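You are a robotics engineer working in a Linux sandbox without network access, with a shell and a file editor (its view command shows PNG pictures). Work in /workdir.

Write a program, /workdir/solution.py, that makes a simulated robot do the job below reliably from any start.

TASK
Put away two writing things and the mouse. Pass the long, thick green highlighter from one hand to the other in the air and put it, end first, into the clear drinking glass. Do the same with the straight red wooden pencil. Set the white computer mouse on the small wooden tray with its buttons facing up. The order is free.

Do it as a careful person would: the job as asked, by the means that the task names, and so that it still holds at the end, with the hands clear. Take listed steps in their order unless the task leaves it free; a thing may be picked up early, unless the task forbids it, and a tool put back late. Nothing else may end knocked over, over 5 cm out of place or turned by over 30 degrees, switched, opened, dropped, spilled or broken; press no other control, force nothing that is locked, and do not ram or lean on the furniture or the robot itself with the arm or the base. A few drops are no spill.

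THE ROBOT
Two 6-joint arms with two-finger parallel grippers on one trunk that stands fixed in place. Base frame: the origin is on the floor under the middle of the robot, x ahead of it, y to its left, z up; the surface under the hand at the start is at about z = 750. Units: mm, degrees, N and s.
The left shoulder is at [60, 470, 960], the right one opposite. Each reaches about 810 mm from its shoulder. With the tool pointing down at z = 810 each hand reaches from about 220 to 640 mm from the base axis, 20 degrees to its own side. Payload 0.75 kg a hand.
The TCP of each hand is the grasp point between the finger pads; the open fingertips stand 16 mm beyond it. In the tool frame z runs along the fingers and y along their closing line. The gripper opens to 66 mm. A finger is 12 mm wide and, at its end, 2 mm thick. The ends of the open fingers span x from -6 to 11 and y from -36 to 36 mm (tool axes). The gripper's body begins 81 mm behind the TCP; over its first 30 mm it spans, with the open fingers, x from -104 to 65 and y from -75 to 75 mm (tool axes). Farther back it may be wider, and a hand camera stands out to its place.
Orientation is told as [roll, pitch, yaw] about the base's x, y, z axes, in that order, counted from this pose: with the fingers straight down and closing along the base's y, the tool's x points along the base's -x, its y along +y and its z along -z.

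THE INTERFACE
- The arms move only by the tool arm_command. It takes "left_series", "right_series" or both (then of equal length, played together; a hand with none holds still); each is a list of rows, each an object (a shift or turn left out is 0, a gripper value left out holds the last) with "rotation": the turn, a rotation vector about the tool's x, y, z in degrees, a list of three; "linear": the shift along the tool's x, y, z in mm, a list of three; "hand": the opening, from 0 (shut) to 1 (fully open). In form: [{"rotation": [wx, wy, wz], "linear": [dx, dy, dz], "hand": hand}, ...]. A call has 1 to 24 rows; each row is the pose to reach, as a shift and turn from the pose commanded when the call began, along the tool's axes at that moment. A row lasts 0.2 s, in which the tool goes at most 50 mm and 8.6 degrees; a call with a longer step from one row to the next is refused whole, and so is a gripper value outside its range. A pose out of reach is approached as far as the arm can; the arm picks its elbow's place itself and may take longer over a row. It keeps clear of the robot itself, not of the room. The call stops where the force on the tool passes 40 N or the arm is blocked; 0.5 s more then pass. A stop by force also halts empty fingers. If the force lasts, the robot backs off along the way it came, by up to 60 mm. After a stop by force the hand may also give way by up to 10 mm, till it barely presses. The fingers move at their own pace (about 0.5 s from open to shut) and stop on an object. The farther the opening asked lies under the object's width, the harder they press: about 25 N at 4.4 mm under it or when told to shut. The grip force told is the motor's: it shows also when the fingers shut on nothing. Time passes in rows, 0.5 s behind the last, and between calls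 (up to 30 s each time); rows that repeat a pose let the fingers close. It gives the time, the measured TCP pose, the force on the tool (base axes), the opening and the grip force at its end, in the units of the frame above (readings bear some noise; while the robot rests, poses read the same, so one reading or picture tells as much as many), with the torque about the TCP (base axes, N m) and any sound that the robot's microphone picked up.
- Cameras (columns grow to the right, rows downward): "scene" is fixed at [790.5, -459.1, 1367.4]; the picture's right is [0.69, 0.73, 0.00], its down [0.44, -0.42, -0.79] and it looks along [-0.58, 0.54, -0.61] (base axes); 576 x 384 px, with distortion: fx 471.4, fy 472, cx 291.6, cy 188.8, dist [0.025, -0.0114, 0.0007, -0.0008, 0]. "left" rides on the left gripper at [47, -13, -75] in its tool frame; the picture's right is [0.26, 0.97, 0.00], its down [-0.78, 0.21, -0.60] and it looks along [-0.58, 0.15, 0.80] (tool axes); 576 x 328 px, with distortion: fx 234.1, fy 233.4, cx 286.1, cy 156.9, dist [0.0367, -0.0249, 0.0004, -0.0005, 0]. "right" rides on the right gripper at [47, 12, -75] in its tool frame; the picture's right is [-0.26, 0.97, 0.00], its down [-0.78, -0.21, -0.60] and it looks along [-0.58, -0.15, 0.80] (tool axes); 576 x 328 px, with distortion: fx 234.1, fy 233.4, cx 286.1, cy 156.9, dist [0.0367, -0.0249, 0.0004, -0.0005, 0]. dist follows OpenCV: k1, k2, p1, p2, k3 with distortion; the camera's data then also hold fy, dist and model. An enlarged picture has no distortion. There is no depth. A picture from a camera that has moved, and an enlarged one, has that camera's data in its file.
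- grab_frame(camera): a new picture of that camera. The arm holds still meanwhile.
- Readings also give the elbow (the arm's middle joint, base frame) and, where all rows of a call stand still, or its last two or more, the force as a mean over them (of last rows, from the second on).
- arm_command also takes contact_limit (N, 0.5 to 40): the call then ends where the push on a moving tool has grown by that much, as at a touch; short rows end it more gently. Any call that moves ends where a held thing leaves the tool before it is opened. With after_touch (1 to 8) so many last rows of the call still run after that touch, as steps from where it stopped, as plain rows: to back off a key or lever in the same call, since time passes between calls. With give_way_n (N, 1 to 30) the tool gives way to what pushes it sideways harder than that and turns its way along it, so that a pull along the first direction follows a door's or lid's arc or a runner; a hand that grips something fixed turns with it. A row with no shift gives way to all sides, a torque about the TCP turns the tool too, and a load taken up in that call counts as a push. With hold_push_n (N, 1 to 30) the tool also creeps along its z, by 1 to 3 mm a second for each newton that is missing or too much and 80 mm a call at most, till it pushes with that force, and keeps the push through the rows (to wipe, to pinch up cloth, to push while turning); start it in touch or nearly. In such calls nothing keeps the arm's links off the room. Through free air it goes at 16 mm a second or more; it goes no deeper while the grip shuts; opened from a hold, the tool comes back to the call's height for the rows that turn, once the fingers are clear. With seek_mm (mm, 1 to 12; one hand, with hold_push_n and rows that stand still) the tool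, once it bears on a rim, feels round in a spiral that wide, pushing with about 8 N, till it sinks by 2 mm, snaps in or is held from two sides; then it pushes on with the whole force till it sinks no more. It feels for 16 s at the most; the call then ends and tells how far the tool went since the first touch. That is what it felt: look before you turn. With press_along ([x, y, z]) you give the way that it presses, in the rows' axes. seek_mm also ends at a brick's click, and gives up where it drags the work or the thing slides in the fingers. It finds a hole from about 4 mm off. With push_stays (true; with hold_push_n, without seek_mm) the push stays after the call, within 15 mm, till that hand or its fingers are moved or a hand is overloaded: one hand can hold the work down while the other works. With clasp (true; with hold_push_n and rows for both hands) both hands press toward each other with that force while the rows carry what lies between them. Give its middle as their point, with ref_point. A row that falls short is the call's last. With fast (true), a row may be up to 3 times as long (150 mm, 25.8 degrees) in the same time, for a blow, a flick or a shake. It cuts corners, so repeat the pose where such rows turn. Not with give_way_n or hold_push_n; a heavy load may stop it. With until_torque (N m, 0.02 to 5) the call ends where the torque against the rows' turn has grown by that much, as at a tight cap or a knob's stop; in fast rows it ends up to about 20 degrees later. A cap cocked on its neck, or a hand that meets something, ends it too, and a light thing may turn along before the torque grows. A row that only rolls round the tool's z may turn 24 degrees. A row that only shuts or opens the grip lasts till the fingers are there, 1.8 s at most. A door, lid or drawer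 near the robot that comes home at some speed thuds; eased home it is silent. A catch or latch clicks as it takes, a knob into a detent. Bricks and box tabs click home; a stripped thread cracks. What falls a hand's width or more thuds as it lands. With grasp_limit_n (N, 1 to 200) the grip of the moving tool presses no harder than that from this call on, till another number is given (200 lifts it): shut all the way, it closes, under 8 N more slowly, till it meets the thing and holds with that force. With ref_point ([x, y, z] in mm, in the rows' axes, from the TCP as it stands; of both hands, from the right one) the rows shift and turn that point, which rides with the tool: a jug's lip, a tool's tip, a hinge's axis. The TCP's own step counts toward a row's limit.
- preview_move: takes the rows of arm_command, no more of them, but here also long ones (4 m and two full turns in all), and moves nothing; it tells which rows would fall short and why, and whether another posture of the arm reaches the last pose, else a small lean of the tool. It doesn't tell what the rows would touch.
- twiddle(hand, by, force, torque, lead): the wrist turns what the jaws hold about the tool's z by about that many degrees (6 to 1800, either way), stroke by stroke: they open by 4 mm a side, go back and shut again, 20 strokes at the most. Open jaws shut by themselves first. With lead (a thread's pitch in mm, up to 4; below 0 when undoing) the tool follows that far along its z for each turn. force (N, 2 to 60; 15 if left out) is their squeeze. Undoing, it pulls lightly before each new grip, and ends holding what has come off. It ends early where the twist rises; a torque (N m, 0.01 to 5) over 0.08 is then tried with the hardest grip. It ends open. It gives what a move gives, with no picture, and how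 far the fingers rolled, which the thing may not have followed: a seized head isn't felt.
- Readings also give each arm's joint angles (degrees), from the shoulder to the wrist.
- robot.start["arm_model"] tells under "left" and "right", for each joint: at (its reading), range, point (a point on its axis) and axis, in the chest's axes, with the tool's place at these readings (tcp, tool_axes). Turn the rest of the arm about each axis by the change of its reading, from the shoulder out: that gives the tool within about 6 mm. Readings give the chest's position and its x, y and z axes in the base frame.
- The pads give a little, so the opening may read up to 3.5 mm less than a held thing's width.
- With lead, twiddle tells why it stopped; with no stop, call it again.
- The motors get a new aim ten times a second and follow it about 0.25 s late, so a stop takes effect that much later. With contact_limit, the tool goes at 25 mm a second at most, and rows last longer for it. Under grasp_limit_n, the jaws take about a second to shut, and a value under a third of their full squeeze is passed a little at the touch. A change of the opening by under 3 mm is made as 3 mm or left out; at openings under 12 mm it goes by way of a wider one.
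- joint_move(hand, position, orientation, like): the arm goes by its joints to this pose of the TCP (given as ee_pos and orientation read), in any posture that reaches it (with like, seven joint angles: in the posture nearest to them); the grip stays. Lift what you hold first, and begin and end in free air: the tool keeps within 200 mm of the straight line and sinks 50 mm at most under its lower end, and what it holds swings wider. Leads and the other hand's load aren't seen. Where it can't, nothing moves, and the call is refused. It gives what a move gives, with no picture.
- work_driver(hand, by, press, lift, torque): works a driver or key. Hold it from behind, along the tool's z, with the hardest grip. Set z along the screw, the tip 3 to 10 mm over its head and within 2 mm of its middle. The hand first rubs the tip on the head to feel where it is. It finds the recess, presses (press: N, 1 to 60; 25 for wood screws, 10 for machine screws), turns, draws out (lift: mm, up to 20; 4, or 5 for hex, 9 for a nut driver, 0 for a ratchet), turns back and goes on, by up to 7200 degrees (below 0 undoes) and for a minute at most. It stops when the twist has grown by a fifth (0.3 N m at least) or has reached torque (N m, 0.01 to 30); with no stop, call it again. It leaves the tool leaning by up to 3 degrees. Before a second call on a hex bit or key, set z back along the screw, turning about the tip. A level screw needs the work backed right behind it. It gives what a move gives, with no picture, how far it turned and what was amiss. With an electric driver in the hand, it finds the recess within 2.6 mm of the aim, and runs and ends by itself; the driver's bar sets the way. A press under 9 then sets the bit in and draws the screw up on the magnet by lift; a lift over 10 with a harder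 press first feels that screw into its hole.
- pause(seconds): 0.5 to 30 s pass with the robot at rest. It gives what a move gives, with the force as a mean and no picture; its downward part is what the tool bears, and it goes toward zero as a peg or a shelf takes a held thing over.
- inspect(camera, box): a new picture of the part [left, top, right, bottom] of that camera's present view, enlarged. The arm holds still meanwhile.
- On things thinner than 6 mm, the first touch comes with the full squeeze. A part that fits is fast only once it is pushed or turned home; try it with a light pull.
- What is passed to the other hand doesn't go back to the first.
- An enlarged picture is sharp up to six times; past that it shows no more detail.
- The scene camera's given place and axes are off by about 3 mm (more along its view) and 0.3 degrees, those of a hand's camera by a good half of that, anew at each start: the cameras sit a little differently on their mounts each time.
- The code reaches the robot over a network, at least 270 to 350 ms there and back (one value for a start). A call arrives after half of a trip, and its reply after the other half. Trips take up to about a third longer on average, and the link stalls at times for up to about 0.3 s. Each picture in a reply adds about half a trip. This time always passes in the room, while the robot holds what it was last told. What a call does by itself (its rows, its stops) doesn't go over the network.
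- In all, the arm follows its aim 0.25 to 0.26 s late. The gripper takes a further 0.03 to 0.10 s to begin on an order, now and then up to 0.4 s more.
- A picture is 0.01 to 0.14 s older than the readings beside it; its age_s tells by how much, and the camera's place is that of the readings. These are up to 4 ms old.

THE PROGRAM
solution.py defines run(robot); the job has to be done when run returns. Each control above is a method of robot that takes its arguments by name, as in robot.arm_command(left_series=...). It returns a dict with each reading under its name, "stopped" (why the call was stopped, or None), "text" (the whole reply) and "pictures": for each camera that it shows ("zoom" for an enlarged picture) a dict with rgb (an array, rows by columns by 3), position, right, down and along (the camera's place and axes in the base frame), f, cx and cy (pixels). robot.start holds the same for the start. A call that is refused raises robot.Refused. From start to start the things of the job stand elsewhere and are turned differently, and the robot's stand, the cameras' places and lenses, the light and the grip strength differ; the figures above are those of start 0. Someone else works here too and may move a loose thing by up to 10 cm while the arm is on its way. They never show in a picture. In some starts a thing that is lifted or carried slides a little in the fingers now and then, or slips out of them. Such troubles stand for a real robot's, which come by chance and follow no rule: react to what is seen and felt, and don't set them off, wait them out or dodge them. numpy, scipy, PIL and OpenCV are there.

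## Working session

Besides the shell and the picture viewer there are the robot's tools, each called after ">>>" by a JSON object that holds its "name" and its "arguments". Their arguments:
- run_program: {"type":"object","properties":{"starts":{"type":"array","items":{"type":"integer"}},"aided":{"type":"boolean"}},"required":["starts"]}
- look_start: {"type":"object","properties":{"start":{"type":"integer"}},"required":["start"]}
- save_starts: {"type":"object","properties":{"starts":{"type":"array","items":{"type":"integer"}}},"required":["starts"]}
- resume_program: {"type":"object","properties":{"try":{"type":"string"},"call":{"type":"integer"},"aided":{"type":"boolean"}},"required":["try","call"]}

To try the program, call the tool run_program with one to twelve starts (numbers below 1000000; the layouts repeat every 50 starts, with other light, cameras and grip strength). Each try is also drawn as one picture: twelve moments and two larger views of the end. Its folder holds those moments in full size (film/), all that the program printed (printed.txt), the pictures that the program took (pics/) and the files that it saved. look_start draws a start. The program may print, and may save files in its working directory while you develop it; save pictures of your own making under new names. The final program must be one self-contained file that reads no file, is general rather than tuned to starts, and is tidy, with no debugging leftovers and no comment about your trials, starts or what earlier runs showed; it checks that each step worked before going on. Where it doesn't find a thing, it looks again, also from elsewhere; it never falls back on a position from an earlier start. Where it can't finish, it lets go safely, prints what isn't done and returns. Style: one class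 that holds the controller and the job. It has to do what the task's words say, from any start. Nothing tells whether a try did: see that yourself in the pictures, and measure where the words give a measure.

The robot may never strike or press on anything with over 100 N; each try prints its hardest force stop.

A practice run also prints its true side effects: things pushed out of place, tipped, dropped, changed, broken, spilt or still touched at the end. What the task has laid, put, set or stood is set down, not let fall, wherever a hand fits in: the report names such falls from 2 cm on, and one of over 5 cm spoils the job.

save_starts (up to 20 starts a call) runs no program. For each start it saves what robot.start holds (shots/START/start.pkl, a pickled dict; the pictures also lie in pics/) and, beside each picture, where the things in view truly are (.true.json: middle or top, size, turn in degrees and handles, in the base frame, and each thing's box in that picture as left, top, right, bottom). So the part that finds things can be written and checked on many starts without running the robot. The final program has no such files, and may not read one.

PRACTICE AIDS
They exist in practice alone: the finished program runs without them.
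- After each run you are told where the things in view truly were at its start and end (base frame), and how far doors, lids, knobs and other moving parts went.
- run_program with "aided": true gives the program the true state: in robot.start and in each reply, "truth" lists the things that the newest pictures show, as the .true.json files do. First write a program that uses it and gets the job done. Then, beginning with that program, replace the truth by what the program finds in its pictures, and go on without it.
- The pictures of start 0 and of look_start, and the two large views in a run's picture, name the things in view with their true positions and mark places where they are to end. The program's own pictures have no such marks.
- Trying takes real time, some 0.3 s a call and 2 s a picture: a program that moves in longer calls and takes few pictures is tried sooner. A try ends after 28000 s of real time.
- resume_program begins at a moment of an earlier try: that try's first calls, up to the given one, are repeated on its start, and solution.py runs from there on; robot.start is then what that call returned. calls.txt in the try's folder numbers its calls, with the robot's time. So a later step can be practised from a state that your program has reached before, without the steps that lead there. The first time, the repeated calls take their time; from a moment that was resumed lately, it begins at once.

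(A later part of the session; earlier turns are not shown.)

>>> {"name": "run_program", "arguments": {"starts": [2,9,18]}}

```text
start 2: the program ran to its end; ended at 120 s after 71 calls; force stops 0; side effects: none; picture: runs/008_start2/film.png
truly, at the start (base frame, mm): highlighter middle [402.0, 285.0, 758.0], turned 62.0 degrees; drinking glass middle [498.0, -43.0, 796.0], turned 159.0 degrees; pencil middle [331.0, 182.0, 754.0], turned -4.0 degrees; computer mouse middle [455.0, 87.0, 761.0], turned 85.0 degrees; wooden tray middle [341.0, -195.0, 756.0], turned -131.0 degrees; main mouse button middle [421.0, 77.0, 761.0], slid to -0.0 (shut 0.0, open 1.0); scroll wheel middle [427.0, 90.0, 763.0], turned to -0.0 degrees (shut 0.0, open 360.0); menu mouse button middle [424.0, 103.0, 761.0], slid to -0.0 (shut 0.0, open 1.0); sponge middle [590.0, -200.0, 766.0]; cassette middle [565.0, 200.0, 756.0], turned -87.0 degrees; patch lead plug middle [531.0, 307.0, 755.0], turned -11.0 degrees; recorder stop key middle [605.0, 326.0, 806.0], slid to -0.0 (shut 0.0, open 3.0); recorder forward key middle [605.0, 353.0, 806.0], slid to -0.0 (shut 0.0, open 3.0); rechargeable battery middle [700.0, 10.0, 757.0], turned -90.0 degrees; recorder rewind key middle [605.0, 380.0, 806.0], slid to -0.0 (shut 0.0, open 3.0)
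truly, at the end (base frame, mm): highlighter middle [402.0, 285.0, 758.0], turned 62.0 degrees; drinking glass middle [498.0, -43.0, 796.0], turned 159.0 degrees; pencil middle [331.0, 182.0, 754.0], turned -4.0 degrees; computer mouse middle [455.0, 87.0, 761.0], turned 85.0 degrees; wooden tray middle [341.0, -195.0, 756.0], turned -131.0 degrees; recorder forward key middle [605.0, 353.0, 806.0], slid to -0.0 (shut 0.0, open 3.0); recorder rewind key middle [605.0, 380.0, 806.0], slid to -0.0 (shut 0.0, open 3.0); recorder stop key middle [605.0, 326.0, 806.0], slid to -0.0 (shut 0.0, open 3.0); patch lead plug middle [531.0, 307.0, 755.0], turned -11.0 degrees; recorder play key middle [605.0, 407.0, 806.0], slid to -0.0 (shut 0.0, open 3.0); recorder record key middle [605.0, 434.0, 806.0], slid to -0.0 (shut 0.0, open 3.0); patch lead middle [543.0, 429.0, 753.0]; recorder lid middle [677.0, 380.0, 808.0], turned to -0.0 degrees (shut 0.0, open 95.0); cassette middle [565.0, 200.0, 756.0], turned -87.0 degrees; patch lead plug middle [547.0, 548.0, 755.0], turned -171.0 degrees; menu mouse button middle [424.0, 103.0, 761.0], slid to -0.0 (shut 0.0, open 1.0)
truly, parts that move: main mouse button slides from 0 (shut) to 1 (open) mm: -0 at the start, -0 to -0 on the way, -0 at the end; scroll wheel turns from 0 (shut) to 360 (open) degrees: -0 at the start, -0 to -0 on the way, -0 at the end; menu mouse button slides from 0 (shut) to 1 (open) mm: -0 at the start, -0 to -0 on the way, -0 at the end; recorder stop key slides from 0 (shut) to 3 (open) mm: -0 at the start, -0 to -0 on the way, -0 at the end; recorder forward key slides from 0 (shut) to 3 (open) mm: -0 at the start, -0 to -0 on the way, -0 at the end; recorder rewind key slides from 0 (shut) to 3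 (open) mm: -0 at the start, -0 to -0 on the way, -0 at the end; recorder record key slides from 0 (shut) to 3 (open) mm: -0 at the start, -0 to -0 on the way, -0 at the end; recorder play key slides from 0 (shut) to 3 (open) mm: -0 at the start, -0 to -0 on the way, -0 at the end

start 9: the program ran to its end; ended at 80 s after 42 calls; force stops 0; side effects: none; picture: runs/008_start9/film.png
truly, at the start (base frame, mm): highlighter middle [524.0, 177.0, 758.0], turned 84.0 degrees; drinking glass middle [535.0, -292.0, 796.0], turned 106.0 degrees; pencil middle [441.0, 143.0, 754.0], turned 111.0 degrees; computer mouse middle [512.0, -103.0, 761.0], turned 121.0 degrees; wooden tray middle [396.0, -250.0, 756.0], turned 56.0 degrees; menu mouse button middle [477.0, -108.0, 761.0], slid to -0.0 (shut 0.0, open 1.0); patch lead plug middle [581.0, 207.0, 755.0], turned -11.0 degrees; cassette middle [615.0, 100.0, 756.0], turned -87.0 degrees; main mouse button middle [491.0, -131.0, 761.0], slid to -0.0 (shut 0.0, open 1.0); recorder stop key middle [655.0, 226.0, 806.0], slid to -0.0 (shut 0.0, open 3.0); recorder forward key middle [655.0, 253.0, 806.0], slid to -0.0 (shut 0.0, open 3.0); recorder rewind key middle [655.0, 280.0, 806.0], slid to -0.0 (shut 0.0, open 3.0); recorder play key middle [655.0, 307.0, 806.0], slid to -0.0 (shut 0.0, open 3.0); patch lead middle [593.0, 329.0, 753.0]; recorder record key middle [655.0, 334.0, 806.0], slid to -0.0 (shut 0.0, open 3.0)
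truly, at the end (base frame, mm): highlighter middle [524.0, 177.0, 758.0], turned 84.0 degrees; drinking glass middle [535.0, -292.0, 796.0], turned 106.0 degrees; pencil middle [441.0, 143.0, 754.0], turned 111.0 degrees; computer mouse middle [512.0, -103.0, 761.0], turned 121.0 degrees; wooden tray middle [396.0, -250.0, 756.0], turned 56.0 degrees; patch lead plug middle [597.0, 448.0, 755.0], turned -171.0 degrees
truly, parts that move: menu mouse button slides from 0 (shut) to 1 (open) mm: -0 at the start, -0 to -0 on the way, -0 at the end; main mouse button slides from 0 (shut) to 1 (open) mm: -0 at the start, -0 to -0 on the way, -0 at the end; recorder stop key slides from 0 (shut) to 3 (open) mm: -0 at the start, -0 to -0 on the way, -0 at the end; recorder forward key slides from 0 (shut) to 3 (open) mm: -0 at the start, -0 to -0 on the way, -0 at the end; recorder rewind key slides from 0 (shut) to 3 (open) mm: -0 at the start, -0 to -0 on the way, -0 at the end; recorder play key slides from 0 (shut) to 3 (open) mm: -0 at the start, -0 to -0 on the way, -0 at the end; recorder record key slides from 0 (shut) to 3 (open) mm: -0 at the start, -0 to -0 on the way, -0 at the end; scroll wheel turns from 0 (shut) to 360 (open) degrees: -0 at the start, -0 to -0 on the way, -0 at the end

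start 18: the program ran to its end; ended at 80 s after 43 calls; force stops 0; side effects: none; picture: runs/008_start18/film.png
truly, at the start (base frame, mm): highlighter middle [471.0, 235.0, 758.0], turned 74.0 degrees; drinking glass middle [413.0, -153.0, 796.0], turned -5.0 degrees; pencil middle [309.0, 104.0, 754.0], turned -141.0 degrees; computer mouse middle [314.0, -151.0, 761.0], turned 167.0 degrees; wooden tray middle [360.0, -276.0, 756.0], turned -11.0 degrees; cassette middle [565.0, 150.0, 756.0], turned -87.0 degrees; menu mouse button middle [294.0, -180.0, 761.0], slid to -0.0 (shut 0.0, open 1.0); main mouse button middle [320.0, -186.0, 761.0], slid to -0.0 (shut 0.0, open 1.0); patch lead plug middle [531.0, 257.0, 755.0], turned -11.0 degrees; recorder stop key middle [605.0, 276.0, 806.0], slid to -0.0 (shut 0.0, open 3.0); recorder forward key middle [605.0, 303.0, 806.0], slid to -0.0 (shut 0.0, open 3.0); recorder rewind key middle [605.0, 330.0, 806.0], slid to -0.0 (shut 0.0, open 3.0); recorder play key middle [605.0, 357.0, 806.0], slid to -0.0 (shut 0.0, open 3.0); patch lead middle [543.0, 379.0, 753.0]; microphone plug middle [676.0, 175.0, 756.0], turned -90.0 degrees; recorder record key middle [605.0, 384.0, 806.0], slid to -0.0 (shut 0.0, open 3.0)
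truly, at the end (base frame, mm): highlighter middle [471.0, 235.0, 758.0], turned 74.0 degrees; drinking glass middle [413.0, -153.0, 796.0], turned -5.0 degrees; pencil middle [309.0, 104.0, 754.0], turned -141.0 degrees; computer mouse middle [314.0, -151.0, 761.0], turned 167.0 degrees; wooden tray middle [360.0, -276.0, 756.0], turned -11.0 degrees; patch lead middle [543.0, 379.0, 753.0]; main mouse button middle [320.0, -186.0, 761.0], slid to -0.0 (shut 0.0, open 1.0); scroll wheel middle [308.0, -178.0, 763.0], turned to -0.0 degrees (shut 0.0, open 360.0); menu mouse button middle [294.0, -180.0, 761.0], slid to -0.0 (shut 0.0, open 1.0); recorder forward key middle [605.0, 303.0, 806.0], slid to -0.0 (shut 0.0, open 3.0)
truly, parts that move: menu mouse button slides from 0 (shut) to 1 (open) mm: -0 at the start, -0 to -0 on the way, -0 at the end; main mouse button slides from 0 (shut) to 1 (open) mm: -0 at the start, -0 to -0 on the way, -0 at the end; recorder stop key slides from 0 (shut) to 3 (open) mm: -0 at the start, -0 to -0 on the way, -0 at the end; recorder forward key slides from 0 (shut) to 3 (open) mm: -0 at the start, -0 to -0 on the way, -0 at the end; recorder rewind key slides from 0 (shut) to 3 (open) mm: -0 at the start, -0 to -0 on the way, -0 at the end; recorder play key slides from 0 (shut) to 3 (open) mm: -0 at the start, -0 to -0 on the way, -0 at the end; recorder record key slides from 0 (shut) to 3 (open) mm: -0 at the start, -0 to -0 on the way, -0 at the end; scroll wheel turns from 0 (shut) to 360 (open) degrees: -0 at the start, -0 to -0 on the way, -0 at the end
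```

```bash
cd /workdir && ls && wc -l src/* dev/tail.py && cat build.sh && cat src/a_geometry.py src/b_shapes.py
```

```text
__pycache__
build.sh
dev
pics
runs
shots
solution.py
src
start0
  100 src/a_geometry.py
  103 src/b_shapes.py
  148 src/c_pictures.py
  258 src/d_body.py
  213 src/e_moving.py
  140 src/f_seeing.py
    6 src/g_job.py
   66 dev/tail.py
 1034 total
#!/bin/bash
cd /workdir; cat src/[a-g]_*.py > solution.py; [ "$1" = final ] || cat dev/tail.py >> solution.py; python3 -m py_compile solution.py
"""Puts the mouse on the tray, and passes the highlighter and the pencil into the glass.

One Gaussian belief holds what is not known exactly: the offsets of the joints and the cameras,
and where the things lie on the table or sit in the fingers. Each picture refines it by fitting
the things' edges. Poses are 4 x 4 frames; lengths are in mm and angles in degrees.
"""
import itertools
from types import SimpleNamespace as Record

import cv2
import numpy as np
from numpy.linalg import inv, norm
from scipy.ndimage import gaussian_filter1d
from scipy.spatial import ConvexHull
from scipy.spatial.distance import cdist
from scipy.spatial.transform import Rotation

HANDS = ("left", "right")
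JOINTS = [0, 1, 3, 4, 5, 6]  # the real joints among the seven readings
TABLE = 750.0
FULL_OPENING = 66.0
FINGERTIP = 16.0  # how far the fingers reach beyond the TCP
DOWN = np.diag([-1.0, 1.0, -1.0])  # the tool's axes at roll = pitch = yaw = 0


# ---------------------------------------------------------------- geometry

def turn(*vector):
    return cv2.Rodrigues(np.radians(np.array(vector, float)))[0]


def frame(origin=(0, 0, 0), axes=np.eye(3)):
    pose = np.eye(4)
    pose[:3, :3], pose[:3, 3] = axes, origin
    return pose


def nudge(six):
    """The frame of a shift and a rotation vector."""
    return frame(six[:3], turn(*six[3:]))


def between(start, end):
    """The shift and rotation vector, in the start's axes, that lead to the end."""
    step = inv(start) @ end
    return np.r_[step[:3, 3], Rotation.from_matrix(step[:3, :3]).as_rotvec(degrees=True)]


def place(pose, points):
    return np.asarray(points, float) @ pose[:3, :3].T + pose[:3, 3]


def heading(vector):
    return np.degrees(np.arctan2(vector[1], vector[0]))


def direction(azimuth, elevation=0):
    return turn(0, 0, azimuth) @ turn(0, -elevation, 0)[:, 0]


def raised(pose, height):
    return frame((0, 0, height)) @ pose


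def other(hand):
    return HANDS[1 - HANDS.index(hand)]


def block(xs, ys, zs):
    return np.array(list(itertools.product(xs, ys, zs)), float)


def ring(x, radius, count=24):
    """A closed circle round the x axis."""
    angle = np.linspace(0, 2 * np.pi, count + 1)
    return np.c_[np.full(count + 1, x), radius * np.cos(angle), radius * np.sin(angle)]


def solid(corners):
    """A convex body: its corners, its face planes and points along its edges."""
    hull = ConvexHull(corners)
    sides = np.unique(np.sort(np.vstack([hull.simplices[:, pair] for pair in ([0, 1], [1, 2], [2, 0])])), axis=0)
    cloud = np.vstack([np.linspace(a, b, 2 + int(norm(a - b) / 45)) for a, b in hull.points[sides]])
    return Record(corners=hull.points[hull.vertices], planes=np.unique(hull.equations.round(4), axis=0),
                  cloud=np.unique(cloud.round(1), axis=0))


def outside(body, points):
    """How far, at least, each point lies outside a convex solid."""
    return (points @ body.planes[:, :3].T + body.planes[:, 3]).max(-1)


def screened(body, eye, points, margin):
    """Whether the grown solid stands between the eye and each point."""
    height = body.planes[:, :3] @ eye + body.planes[:, 3] - margin
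    rate = (points - eye) @ body.planes[:, :3].T + 1e-9
    crossing = -height / rate
    return np.where(rate < 0, crossing, 0).max(1).clip(0) < np.where(rate > 0, crossing, 1).min(1).clip(None, 1)


# ---------------------------------------------------------------- shapes

def outline(shade, points, span=(-np.inf, np.inf)):
    """The silhouette of a convex part that is strong in a shade, as far as it lies in a span of x."""
    return Record(kind="outline", shades=shade.split(), points=points, span=span)


def border(shade, points, core=None):
    """A fixed curve with the shade on one side. It shows where it faces away from its core."""
    return Record(kind="border", shades=[shade], points=np.array(points, float), core=core)


def line(width, points, core=None):
    """A thin dark line."""
    return Record(kind="line", shades=["dark"], points=np.array(points, float), core=core, width=width)


def band(shade, x, radius, side):
    """The end of a pen's coloured stretch, which goes on to the given side."""
    return border(shade, ring(x, radius)[::-side], (x, 0, 0))


def oval(length, width, power, count):
    """A closed curve between an ellipse (power 2) and a rectangle."""
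    angle = np.linspace(0, 2 * np.pi, count + 1)
    circle = np.c_[np.cos(angle), np.sin(angle)]
    return np.sign(circle) * np.abs(circle) ** (2 / power) * [length / 2, width / 2]


def mouse_top(plan):
    """The points of the mouse's dome over these places; x points to the buttons."""
    share = (np.abs(plan / [55.4, 28.3]) ** 3.3).sum(1) ** (1 / 3.3)
    return np.c_[plan, 3.5 + (16 - plan[:, 0] / 58) * (1 - share.clip(0, 1) ** 2.75) ** (1 / 2.75)]


MOUSE_SHELL = np.vstack([mouse_top(oval(110.8, 56.6, 3.3, 36) * size) for size in (1, 0.99, 0.96, 0.9, 0.8, 0.6, 0.3)])
MOUSE_BODY = solid(MOUSE_SHELL[::3])
MARKER_BARREL = np.vstack([ring(-54, 7.4), ring(56, 8.1), ring(58.6, 7), ring(59.7, 4.5)])
GLASS_RIM = ring(91.5, 39, 48)[:, [1, 2, 0]]
TRAY_BOX = block((-59.6, 59.6), (-39.6, 39.6), (0.3, 11.5))

# lift: height of the thing's origin when it lies on the table; patch: shade, height, length and width to search for
THINGS = {
    "highlighter": Record(
        lift=8.5, length=122, girth=17, patch=("green", 8.5, 114, 17, 10),
        cloud=np.vstack([ring(x, 8.5, 6) for x in np.linspace(-61, 61, 13)]),
        edges=[outline("green", MARKER_BARREL, (-50, 54)), outline("green", MARKER_BARREL, (57, 62)),
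               band("green", -54, 7.4, 1), band("green", 14.3, 8, -1), band("green", 17.9, 8, 1)]),
    "pencil": Record(
        lift=4, length=174, girth=8, patch=("red", 4, 133, 8, 10),
        cloud=np.vstack([ring(x, 4, 4) for x in np.linspace(-87, 87, 22)]),
        edges=[outline("red", np.vstack([ring(-63, 3.2), ring(72.3, 3.2)]), (-61, 67)),
               outline("red", np.vstack([ring(-85.8, 3.5), ring(-77.3, 3.5)])),
               band("red", -63, 3.2, 1), band("red", 72.3, 3.2, -1)]),
    "mouse": Record(
        lift=0, patch=("blue", 9, 112, 58, 2.8), cloud=MOUSE_SHELL[::2], girth=58,
        edges=[*(outline("blue light", MOUSE_SHELL, span) for span in ((-60, -35), (-35, 35), (35, 60))),
               line(0.5, mouse_top(np.linspace((12.2, -22), (12.2, 22), 13)), (0, 0, -15)),
               line(0.5, mouse_top(np.linspace((13, 0), (48, 0), 10)), (0, 0, -40))]),
    "tray": Record(
        lift=0, patch=("brown", 8, 120, 80, 20), cloud=block(np.linspace(-60, 60, 13), np.linspace(-40, 40, 9), [12]),
        edges=[outline("brown", TRAY_BOX, span) for span in ((-61, -59), (-59, 59), (59, 61))]),
    "glass": Record(
        lift=0, patch=("thread", 91.5, 78, 78, 2), cloud=np.vstack([ring(z, 40)[:, [1, 2, 0]] for z in (30, 50, 70, 92)]),
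        edges=[line(2.5, GLASS_RIM[start:start + 17], (0, 0, -9000)) for start in (0, 16, 32)]),
}

FINGER_SECTIONS = ((16, -3, 9, 0, 2), (-15, -13, 18, 2, 17), (-55, -25, 33, 6, 27), (-76, -25, 33, 6, 27))
FINGER = np.vstack([block(s[1:3], s[3:5], s[:1]) for s in FINGER_SECTIONS])  # y counts from the pad
FINGERS = {side: solid(FINGER * [1, side, 1]) for side in (1, -1)}
FINGER_EDGE = np.array([[-10.4, 2.3, -10], [-1.3, -0.1, 16], [8, -0.1, 16], [8.3, 1.4, 16], [13.2, 14.1, -10]])
PALM = [solid(corners) for corners in (
    block((-35, 35), (-75, 75), (-103, -78)),      # rail
    block((-104, -30), (-28, 28), (-145, -92)),    # box on the back
    block((35, 70), (-30, 30), (-100, -70)),       # camera
    block((-38, 38), (-45, 45), (-240, -103)))]    # wrist


def finger_edges(width):
    """The outlines of both fingers as the hand's own camera sees them."""
    points = FINGER_EDGE + [0, width / 2, 0]
    return [border("dark", points), border("dark", points[::-1] * [1, -1, 1])]


PENS = ("highlighter", "pencil")
GLASS_FLOOR, GLASS_TOP, GLASS_BORE = 12.0, 92.0, 36.0
TRAY_FLOOR = 5.0
PAD = np.array([3.0, 0.0, 7.0])  # the middle of the pads in the tool's frame
FAR_CLUTTER = block(np.arange(620, 760, 25), np.arange(-600, 601, 25), [TABLE + 65])

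# Standard deviations of shifts and turns
SCENE_ERROR = [4, 4, 6, 0.35, 0.35, 0.35]
ARM_ERRORS = {"joints": [2, 1.2, 1.2, 4, 2.5, 4], "lens": [1.3, 1.3, 2.5, 0.2, 0.2, 0.2],
              "play": [0.8, 0.8, 0.8, 0.12, 0.12, 0.12]}
LYING = [6, 6, 0.1, 0.1, 0.1, 5]
NUDGED = [1.5, 1.5, 0, 0, 0, 1.5]
GRIPPED = [2, 0.4, 1.5, 1, 3, 1]
SLID = np.array([4, 0.2, 2.5, 0.5, 5, 0.5])
LEANING = [4, 7, 7, 0.1, 9, 9]
GOOD_SUPPORT = 0.62  # share of a thing's visible edges that a picture has to show
MOST_SURPRISE = 45   # squared standard deviations by which one picture may move the belief
```

```bash
cd /workdir && cat src/c_pictures.py src/d_body.py
```

```text
# ---------------------------------------------------------------- pictures

def develop(picture):
    """Takes the distortion out of a picture and splits it into the shades that the things stand out in."""
    focal = np.array([picture["f"], picture.get("fy", picture["f"])])
    centre = np.array([picture["cx"], picture["cy"]])
    rgb = np.asarray(picture["rgb"], np.float32)
    if picture.get("dist") is not None:
        lens = np.array([[focal[0], 0, centre[0]], [0, focal[1], centre[1]], [0, 0, 1]])
        grid = cv2.initUndistortRectifyMap(lens, np.array(picture["dist"]), None, lens, rgb.shape[1::-1], cv2.CV_32FC1)
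        rgb = cv2.remap(rgb, *grid, cv2.INTER_CUBIC, borderMode=cv2.BORDER_REPLICATE).clip(0)
    rgb = cv2.GaussianBlur(rgb, (0, 0), 0.7)
    grey = rgb.mean(2)
    rgb /= np.median(rgb[grey >= np.percentile(grey, 70)], 0) + 1
    red, green, blue = rgb.transpose(2, 0, 1)
    grey = rgb.mean(2)
    dark = -np.log(grey + 0.08)
    shades = {
        "green": 3 * (green - np.maximum(red, blue)) / (green + red + 0.3),
        "red": 2 * (red - green) / (red + green + 0.3),
        "brown": 3 * (red - blue) / (red + blue + 0.3),
        "blue": cv2.GaussianBlur(30 * (blue - (red + green) / 2) / (grey + 0.5), (0, 0), 1).clip(-1, 1.5),
        "dark": dark,
        "light": 2.5 * grey.clip(0, 1.15),
        "thread": 6 * cv2.morphologyEx(dark, cv2.MORPH_TOPHAT, np.ones((7, 7), np.uint8)),
    }
    axes = Rotation.from_matrix(np.c_[picture["right"], picture["down"], picture["along"]]).as_matrix()
    return Record(shades=shades, focal=focal, centre=centre, size=np.array(grey.shape[::-1]),
                  pose=frame(picture["position"], axes))


def pixels(view, points):
    """Where points that are given in the camera's axes show."""
    return points[..., :2] / np.maximum(points[..., 2:], 5) * view.focal + view.centre


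def sample(image, where):
    where = where.astype(np.float32)
    return cv2.remap(image, where[..., 0], where[..., 1], cv2.INTER_LINEAR, borderMode=cv2.BORDER_REPLICATE)


def trace(view, pose, edge):
    """Points along an edge of a thing at this pose before the camera, and the edge's normals in the picture."""
    points = edge.points
    flat = pixels(view, place(pose, points))
    if edge.kind == "outline":
        order = cv2.convexHull(flat.astype(np.float32), returnPoints=False)[:, 0]
        points, flat = points[np.r_[order, order[0]]], flat[np.r_[order, order[0]]]
    steps = np.diff(flat, axis=0)
    lengths = norm(steps, axis=1) + 1e-9
    ends = np.r_[0, np.cumsum(lengths)]
    marks = np.arange(0.5, ends[-1], max(1.0, ends[-1] / 1500))
    piece = np.searchsorted(ends, marks) - 1
    points = points[piece] + np.diff(points, axis=0)[piece] * ((marks - ends[piece]) / lengths[piece])[:, None]
    normals = steps[piece, ::-1] * [1, -1] / lengths[piece, None]
    seen = place(pose, points)
    shows = (seen[:, 2] > 25) & (np.abs(pixels(view, seen) - view.size / 2) < view.size / 2 - 5).all(1)
    if edge.kind == "outline":
        shows &= (points[:, 0] > edge.span[0]) & (points[:, 0] < edge.span[1])
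    elif edge.core is not None:
        facing = seen - place(pose, edge.core)
        shows &= (facing * seen).sum(1) < -0.42 * norm(facing, axis=1) * norm(seen, axis=1)
    keep = np.flatnonzero(shows)
    keep = keep[::max(1, round(np.sqrt(len(keep)) / 5))]
    return points[keep], normals[keep]


def edge_evidence(view, edge, where, normals, reach, blur, scale):
    """From 0 to 1: how much the picture looks like the edge, each half pixel along the normals."""
    offsets = np.arange(-2 * (reach + 12), 2 * (reach + 12) + 1) / 2
    rays = where[:, None] + offsets[:, None] * normals[:, None]
    sideways = normals[:, None, ::-1] * [-1, 1]
    strength = 0
    for shade in edge.shades:
        profile = sum(sample(view.shades[shade], rays + s * sideways) for s in (-1.2, 0, 1.2)) / 3
        if edge.kind == "line":
            profile = gaussian_filter1d(profile, blur + 0.3 * edge.width * scale)
            flank = int(min(3 + 2 * blur + 1.4 * edge.width * scale, 20))
            peak = profile - np.maximum(np.roll(profile, flank, 1), np.roll(profile, -flank, 1))
            answer = peak * (1 + blur) * (2 + 4 / edge.width)
        else:
            answer = -gaussian_filter1d(profile, 2 * blur, order=1) * (blur + 1) * 7.5
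        strength = strength + answer[:, 24:-24].clip(0)
    return strength / (strength + 0.5)


def best_shift(slopes, weights, evidence, start, reach, rng):
    """Searches the whitened state for the step that lays the most edge points on evidence."""
    _, gains, ways = np.linalg.svd(slopes * np.sqrt(weights / weights.sum())[:, None], full_matrices=False)
    count = max(1, np.count_nonzero(gains > 0.05))
    ways, spread = ways[:count], 1 / np.sqrt(1 + (4 * gains[:count] / reach) ** 2)
    effect, known, rows = ways @ slopes.T, ways @ start, np.arange(len(slopes))

    def best(steps):
        column = np.rint(2 * (steps @ effect + reach)).astype(int).clip(0, evidence.shape[1] - 1)
        return steps[np.argmax(evidence[rows, column] @ weights - 0.5 * ((known + steps) ** 2).sum(1))]

    step = np.zeros(count)
    for size in (1.3, 1, 0.5, 0.25):
        step = best(step + np.vstack([np.zeros(count), rng.normal(size=(800, count)) * spread * size]))
    for way in list(np.diag(spread)) * 2:
        step = best(step + np.linspace(-3, 3, 49)[:, None] * way)
    return step @ ways


def patches(view, camera, thing):
    """The places on the table, the likeliest first, where the picture has an outline like the thing's."""
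    shade, height, length, width, power = thing.patch
    cell, border_cells = 2.0, 50
    xs, ys = np.arange(40, 840, cell), np.arange(-660, 660, cell)
    seen = place(inv(camera), block(xs, ys, [TABLE + height])).reshape(len(xs), len(ys), 3)
    where = pixels(view, seen)
    inside = (seen[..., 2] > 25) & (np.abs(where - view.size / 2) < view.size / 2).all(2)
    plan = sample(view.shades[shade], where)
    if shade == "blue":
        pale = (sample(view.shades["light"], where) > 0.75) & (sample(view.shades["brown"], where) < 0.3)
        inside &= cv2.erode((pale & (plan > -0.95)).astype(np.uint8), np.ones((5, 5), np.uint8)) > 0
        plan = 3 * cv2.GaussianBlur(plan, (0, 0), 1)
    else:
        plan = 1.5 * cv2.GaussianBlur((plan - 0.1).clip(0), (0, 0), 0.8)
    plan -= cv2.GaussianBlur(plan, (0, 0), 5)
    if shade == "thread":
        evidence = [np.tanh(3 * plan) * inside] * 16
    else:
        slope = np.stack(np.gradient(plan), -1)
        evidence = [np.tanh(-10 * slope @ turn(0, 0, 22.5 * k)[:2, 0]) * inside for k in range(16)]
    evidence = np.array(evidence, np.float32)
    curve = oval(length, width, power, 20000)
    run = np.r_[0, np.cumsum(norm(np.diff(curve, axis=0), axis=1))]
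    picks = np.searchsorted(run, np.linspace(0, run[-1], 49)[:-1] + 1).clip(1)
    points, normals = curve[picks], (curve[picks] - curve[picks - 1])[:, ::-1] * [1, -1]
    rows, columns = len(xs) - 2 * border_cells, len(ys) - 2 * border_cells
    yaws = [0] if length == width else np.arange(0, 180, 3 if width < 20 else 6)
    scores = np.zeros((len(yaws), rows, columns), np.float32)
    for score, yaw in zip(scores, yaws):
        spin = turn(0, 0, yaw)[:2, :2].T
        for (i, j), normal in zip(np.rint(points @ spin / cell).astype(int) + border_cells, normals @ spin):
            score += evidence[round(heading(normal) / 22.5) % 16, i:i + rows, j:j + columns] / len(points)
    score, which = scores.max(0), scores.argmax(0)
    found = []
    while len(found) < 4 and score.max() > 0.15:
        i, j = np.unravel_index(score.argmax(), score.shape)
        spot = (xs[i + border_cells], ys[j + border_cells], TABLE + thing.lift)
        found.append(frame(spot, turn(0, 0, yaws[which[i, j]])))
        score[max(i - 20, 0):i + 21, max(j - 20, 0):j + 21] = 0
    return found


class DeskTidier:
    """Controls both arms and does the job."""

    def __init__(self, robot):
        self.robot = robot
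        self.rng = np.random.default_rng(0)
        self.arms = {hand: self.model_arm(hand) for hand in HANDS}
        self.slots, spreads = {}, []
        for key, spread in [("scene", SCENE_ERROR), *((name, LYING) for name in THINGS),
                            *(((hand, part), spread) for hand in HANDS for part, spread in ARM_ERRORS.items())]:
            self.slots[key] = slice(len(spreads), len(spreads) + 6)
            spreads += spread
        self.mean, self.cov = np.zeros(len(spreads)), np.diag(np.square(spreads))
        self.anchors = {}  # the things whose place is known
        self.takers = {}   # the hand that each pen has been passed to
        self.done = set()
        self.overview = develop(robot.start["pictures"]["scene"])
        self.note(robot.start)

    # ------------------------------------------------------------ the robot's body

    def model_arm(self, hand):
        start = self.robot.start
        model = start["arm_model"][hand]
        chest = frame(start["chest position"], np.transpose(start["chest axes"]))
        points = place(chest, model["point"])[JOINTS]
        axes = np.array(model["axis"])[JOINTS] @ chest[:3, :3].T
        axes /= norm(axes, axis=1, keepdims=True)
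        links = []
        for near, far, width in ((1, 2, 55), (2, 4, 40)):
            along = points[far] - points[near]
            across = np.cross(axes[1], along) / norm(along)
            box = block((0, 1), (-width, width), (-width, width)) @ np.array([along, across, axes[1]])
            links.append(solid(points[near] + box))
        lens = develop(start["pictures"][hand]).pose
        return Record(
            points=points, axes=axes, links=links, shoulder=points[1],
            zero=np.array(model["at"])[JOINTS], limits=np.array(model["range"])[JOINTS].T,
            home=chest @ frame(model["tcp"], Rotation.from_matrix(np.transpose(model["tool_axes"])).as_matrix()),
            mount=inv(self.read_pose(start, hand)) @ lens, q=None, command=None, drive=np.zeros(6), trim=np.zeros(6))

    @staticmethod
    def read_pose(reply, hand):
        axes = Rotation.from_euler("xyz", reply[hand + "_orientation"], degrees=True).as_matrix()
        return frame(reply[hand + "_ee_pos"], axes @ DOWN)

    def chain(self, hand, q):
        """The tool's pose, each joint's screw (velocity at the origin, spin; per degree) and each link's motion."""
        arm, motion = self.arms[hand], np.eye(4)
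        motions = []
        for point, axis, angle in zip(arm.points, arm.axes, q - arm.zero):
            spin = turn(*axis * angle)
            motion = motion @ frame(point - spin @ point, spin)
            motions.append(motion)
        motions = np.array(motions)
        axes = np.einsum("kij,kj->ki", motions[:, :3, :3], arm.axes)
        points = np.einsum("kij,kj->ki", motions[:, :3, :3], arm.points) + motions[:, :3, 3]
        return motion @ arm.home, np.radians(np.c_[np.cross(points, axes), axes].T), motions

    def invert(self, hand, pose, q):
        """The joint angles near q that give the pose, or None."""
        q = np.array(q, float)
        weight = np.array([1, 1, 1, 200, 200, 200])
        for _ in range(25):
            now, screws, _ = self.chain(hand, q)
            error = np.r_[pose[:3, 3] - now[:3, 3], Rotation.from_matrix(pose[:3, :3] @ now[:3, :3].T).as_rotvec()]
            error *= weight
            if norm(error) < 0.03:
                return q
            slope = np.vstack([screws[:3] + np.cross(screws[3:].T, now[:3, 3]).T, screws[3:]]) * weight[:, None]
            step = np.linalg.solve(slope.T @ slope + 0.003 * np.eye(6), slope.T @ error)
            q += step / max(1, np.abs(step).max() / 30)
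            q[2] = max(q[2], self.arms[hand].limits[0, 2])
        return None

    def note(self, reply):
        """Takes in the readings of a reply."""
        self.reading = reply
        for hand in HANDS:
            self.note_pose(hand, self.read_pose(reply, hand), np.array(reply[hand + "_joint angles"])[JOINTS])
        return reply

    def note_pose(self, hand, pose, rough):
        """Sharpens the joint angles by the pose. What is known of the arm's play fades as it moves."""
        arm = self.arms[hand]
        q = self.invert(hand, pose, rough)
        q = rough if q is None or np.abs(q - rough).max() > 3 else q
        if arm.q is not None:
            self.fade((hand, "play"), np.exp(-norm(q - arm.q) / 30), ARM_ERRORS["play"])
        arm.q = q

    def width(self, hand):
        return self.reading[hand + "_grip_width"]

    def solids(self, hand, q, width):
        """The fingers and the other convex parts of an arm, each with its pose."""
        tool, _, motions = self.chain(hand, q + self.mean[self.slots[hand, "joints"]])
        tool = tool @ nudge(self.mean[self.slots[hand, "play"]])
        return ([(tool @ frame((0, side * width / 2, 0)), body) for side, body in FINGERS.items()]
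                + [(tool, body) for body in PALM] + list(zip(motions[1:3], self.arms[hand].links)))

    # ------------------------------------------------------------ the belief

    def fade(self, key, share, spread):
        """Keeps a share of what is known about one part of the state; the rest returns to the given spread."""
        slot = self.slots[key]
        self.mean[slot] *= share
        self.cov[slot] *= share
        self.cov[:, slot] *= share
        self.cov[slot, slot] += (1 - share ** 2) * np.diag(np.square(spread))

    def loosen(self, name, spread):
        self.cov[self.slots[name], self.slots[name]] += np.diag(np.square(spread))

    def lay(self, name, pose, spread=LYING):
        """From now on the thing is believed to rest at about this pose."""
        self.anchors[name] = Record(hand=None, pivot=pose, rest=np.eye(4))
        self.fade(name, 0, spread)

    def attach(self, name, hand, in_tool, pivot, spread):
        """From now on the thing is believed to ride with the hand; it may turn about the pivot."""
        self.anchors[name] = Record(hand=hand, pivot=frame(pivot), rest=inv(frame(pivot)) @ in_tool)
        self.fade(name, 0, spread)

    def bend(self, pose, slopes, key, state):
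        """Applies one part of the state to a frame, and notes how the frame moves with it."""
        slot, bent = self.slots[key], pose @ nudge(state[self.slots[key]])
        spins = np.radians(pose[:3, :3])
        slopes[:, slot] = np.block([[pose[:3, :3], np.cross(bent[:3, 3], spins.T).T], [np.zeros((3, 3)), spins]])
        return bent, slopes

    def locate(self, name, state):
        """The true pose of a hand or a thing, and its screw for each entry of the state."""
        slopes = np.zeros((6, len(self.mean)))
        if name in HANDS:
            slot = self.slots[name, "joints"]
            tool, slopes[:, slot], _ = self.chain(name, self.arms[name].q + state[slot])
            return self.bend(tool, slopes, (name, "play"), state)
        anchor = self.anchors[name]
        parent, slopes = self.locate(anchor.hand, state) if anchor.hand else (np.eye(4), slopes)
        pose, slopes = self.bend(parent @ anchor.pivot, slopes, name, state)
        return pose @ anchor.rest, slopes

    def locate_camera(self, view, state):
        if view.camera == "scene":
            return self.bend(view.pose, np.zeros((6, len(self.mean))), "scene", state)
        tool, slopes = self.locate(view.camera, state)
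        return self.bend(tool @ self.arms[view.camera].mount, slopes, (view.camera, "lens"), state)

    def pose(self, name):
        return self.locate(name, self.mean)[0]

    def spot(self, name):
        return self.pose(name)[:3, 3]

    def holder(self, name):
        return self.anchors[name].hand if name in self.anchors else None

    def load(self, hand):
        return next((name for name in self.anchors if self.holder(name) == hand), None)

    def in_tool(self, name):
        return inv(self.pose(self.holder(name))) @ self.pose(name)

    def hidden(self, camera, eye, name, points):
        """Which of the thing's points, in the base frame, the robot or the mouse hides from a camera."""
        bodies = []
        for hand in HANDS:
            parts = self.solids(hand, self.arms[hand].q, self.width(hand))
            bodies += parts[:2] if hand == camera else parts
        if name != "mouse" and "mouse" in self.anchors:
            bodies.append((self.pose("mouse"), MOUSE_BODY))
        covered = np.zeros(len(points), bool)
        for pose, body in bodies:
            own_eye, own_points = place(inv(pose), eye), place(inv(pose), points)
            covered |= screened(body, own_eye, own_points, 1 + 0.006 * norm(own_eye - body.corners.mean(0)))
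        return covered

    def edges_in_view(self, view, names, state):
        """The visible edges of the named things or hands, and how they shift in the picture with the state."""
        camera, camera_slopes = self.locate_camera(view, state)
        found = []
        for index, name in enumerate(names):
            pose, slopes = self.locate(name, state)
            edges = finger_edges(self.width(name)) if name in HANDS else THINGS[name].edges
            for edge in edges:
                points, normals = trace(view, inv(camera) @ pose, edge)
                points = place(pose, points)
                if len(points) and name not in HANDS:
                    shows = ~self.hidden(view.camera, camera[:3, 3], name, points)
                    points, normals = points[shows], normals[shows]
                if len(points) < 3:
                    continue
                seen = place(inv(camera), points)
                sideways = normals * view.focal / seen[:, 2:]
                pull = np.c_[sideways, -(sideways * seen[:, :2]).sum(1) / seen[:, 2]] @ camera[:3, :3].T
                scale = view.focal[0] / seen[:, 2].mean()
                swell = np.zeros((len(points), len(names)))
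                swell[:, index] = (0.4 + 0.2 * scale) * (edge.kind != "line")
                found.append(Record(
                    name=name, edge=edge, where=pixels(view, seen), normals=normals, scale=scale, swell=swell,
                    slopes=np.c_[pull, np.cross(points, pull)] @ (slopes - camera_slopes)))
        return found

    def match(self, view, names):
        """Fits the belief to a picture without adopting the result. Tells how well each thing is borne out."""
        root, size = np.linalg.cholesky(self.cov), len(self.mean)
        state, reach = np.zeros(size + len(names)), None  # whitened; the tail swells each thing's outline
        for stage in range(5):
            edges = self.edges_in_view(view, names, self.mean + root @ state[:size])
            if not edges:
                return Record(support={}, score=0, surprise=0, edges=[])
            slopes = np.vstack([np.c_[e.slopes @ root, e.swell] for e in edges])
            least = 3 + max(e.scale for e in edges)
            reach = int(np.clip(2.5 * norm(slopes, axis=1).max() if stage == 0 else reach / 2.5, least, 70))
            blur = np.clip(reach / 14, 0.8, 3)
            evidence = np.vstack([
                edge_evidence(view, e.edge, e.where + (e.swell @ state[size:])[:, None] * e.normals,
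                              e.normals, reach, blur, e.scale) for e in edges])
            counts = np.concatenate([[len(e.where)] * len(e.where) for e in edges])
            noise = np.concatenate([[0.5 + 0.25 * e.scale] * len(e.where) for e in edges])
            step = np.zeros_like(state)
            if stage < 3:
                step = best_shift(slopes, 4 / np.sqrt(counts), evidence, state, reach, self.rng)
            offsets = np.linspace(-reach, reach, evidence.shape[1])
            for _ in range(4):
                window = np.exp(-0.5 * ((offsets - (slopes @ step)[:, None]) / (blur + noise[:, None])) ** 2)
                votes = (evidence / (1 - evidence)) ** 3 * window
                measured = votes @ offsets / (votes.sum(1) + 1e-9)
                quality = (evidence * window).max(1) * np.exp(-0.1 * ((measured - slopes @ step) / noise) ** 2)
                weights = quality ** 2 / noise ** 2 / np.maximum(1, counts / 12)
                precision = np.eye(len(state)) + slopes.T @ (slopes * weights[:, None])
                step = np.linalg.solve(precision, slopes.T @ (weights * measured) - state)
            state = state + step
        for edge, good in zip(edges, np.split(quality, np.cumsum([len(e.where) for e in edges]))):
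            edge.quality = good
        support = {}
        for name in {e.name for e in edges}:
            own = [e.quality for e in edges if e.name == name]
            if sum(map(len, own)) >= 15:
                support[name] = np.average([np.mean(q > 0.3) for q in own], weights=[len(q) ** 0.5 for q in own])
        return Record(mean=self.mean + root @ state[:size], cov=root @ inv(precision)[:size, :size] @ root.T,
                      support=support, surprise=state[:size] @ state[:size], edges=edges,
                      score=quality @ (4 / np.sqrt(counts)) - 0.5 * state @ state)

    def absorb(self, view, names):
        """Refines the belief by those of the named things that the picture bears out, and returns them."""
        names = list(names)
        while names:
            fit = self.match(view, names)
            names = [name for name in names if name in fit.support]
            weakest = min(names, key=fit.support.get, default=None)
            if names and fit.support[weakest] >= GOOD_SUPPORT and fit.surprise < MOST_SURPRISE:
                self.mean, self.cov = fit.mean, (fit.cov + fit.cov.T) / 2
                return names
            names = [name for name in names if name != weakest]
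        return []
```

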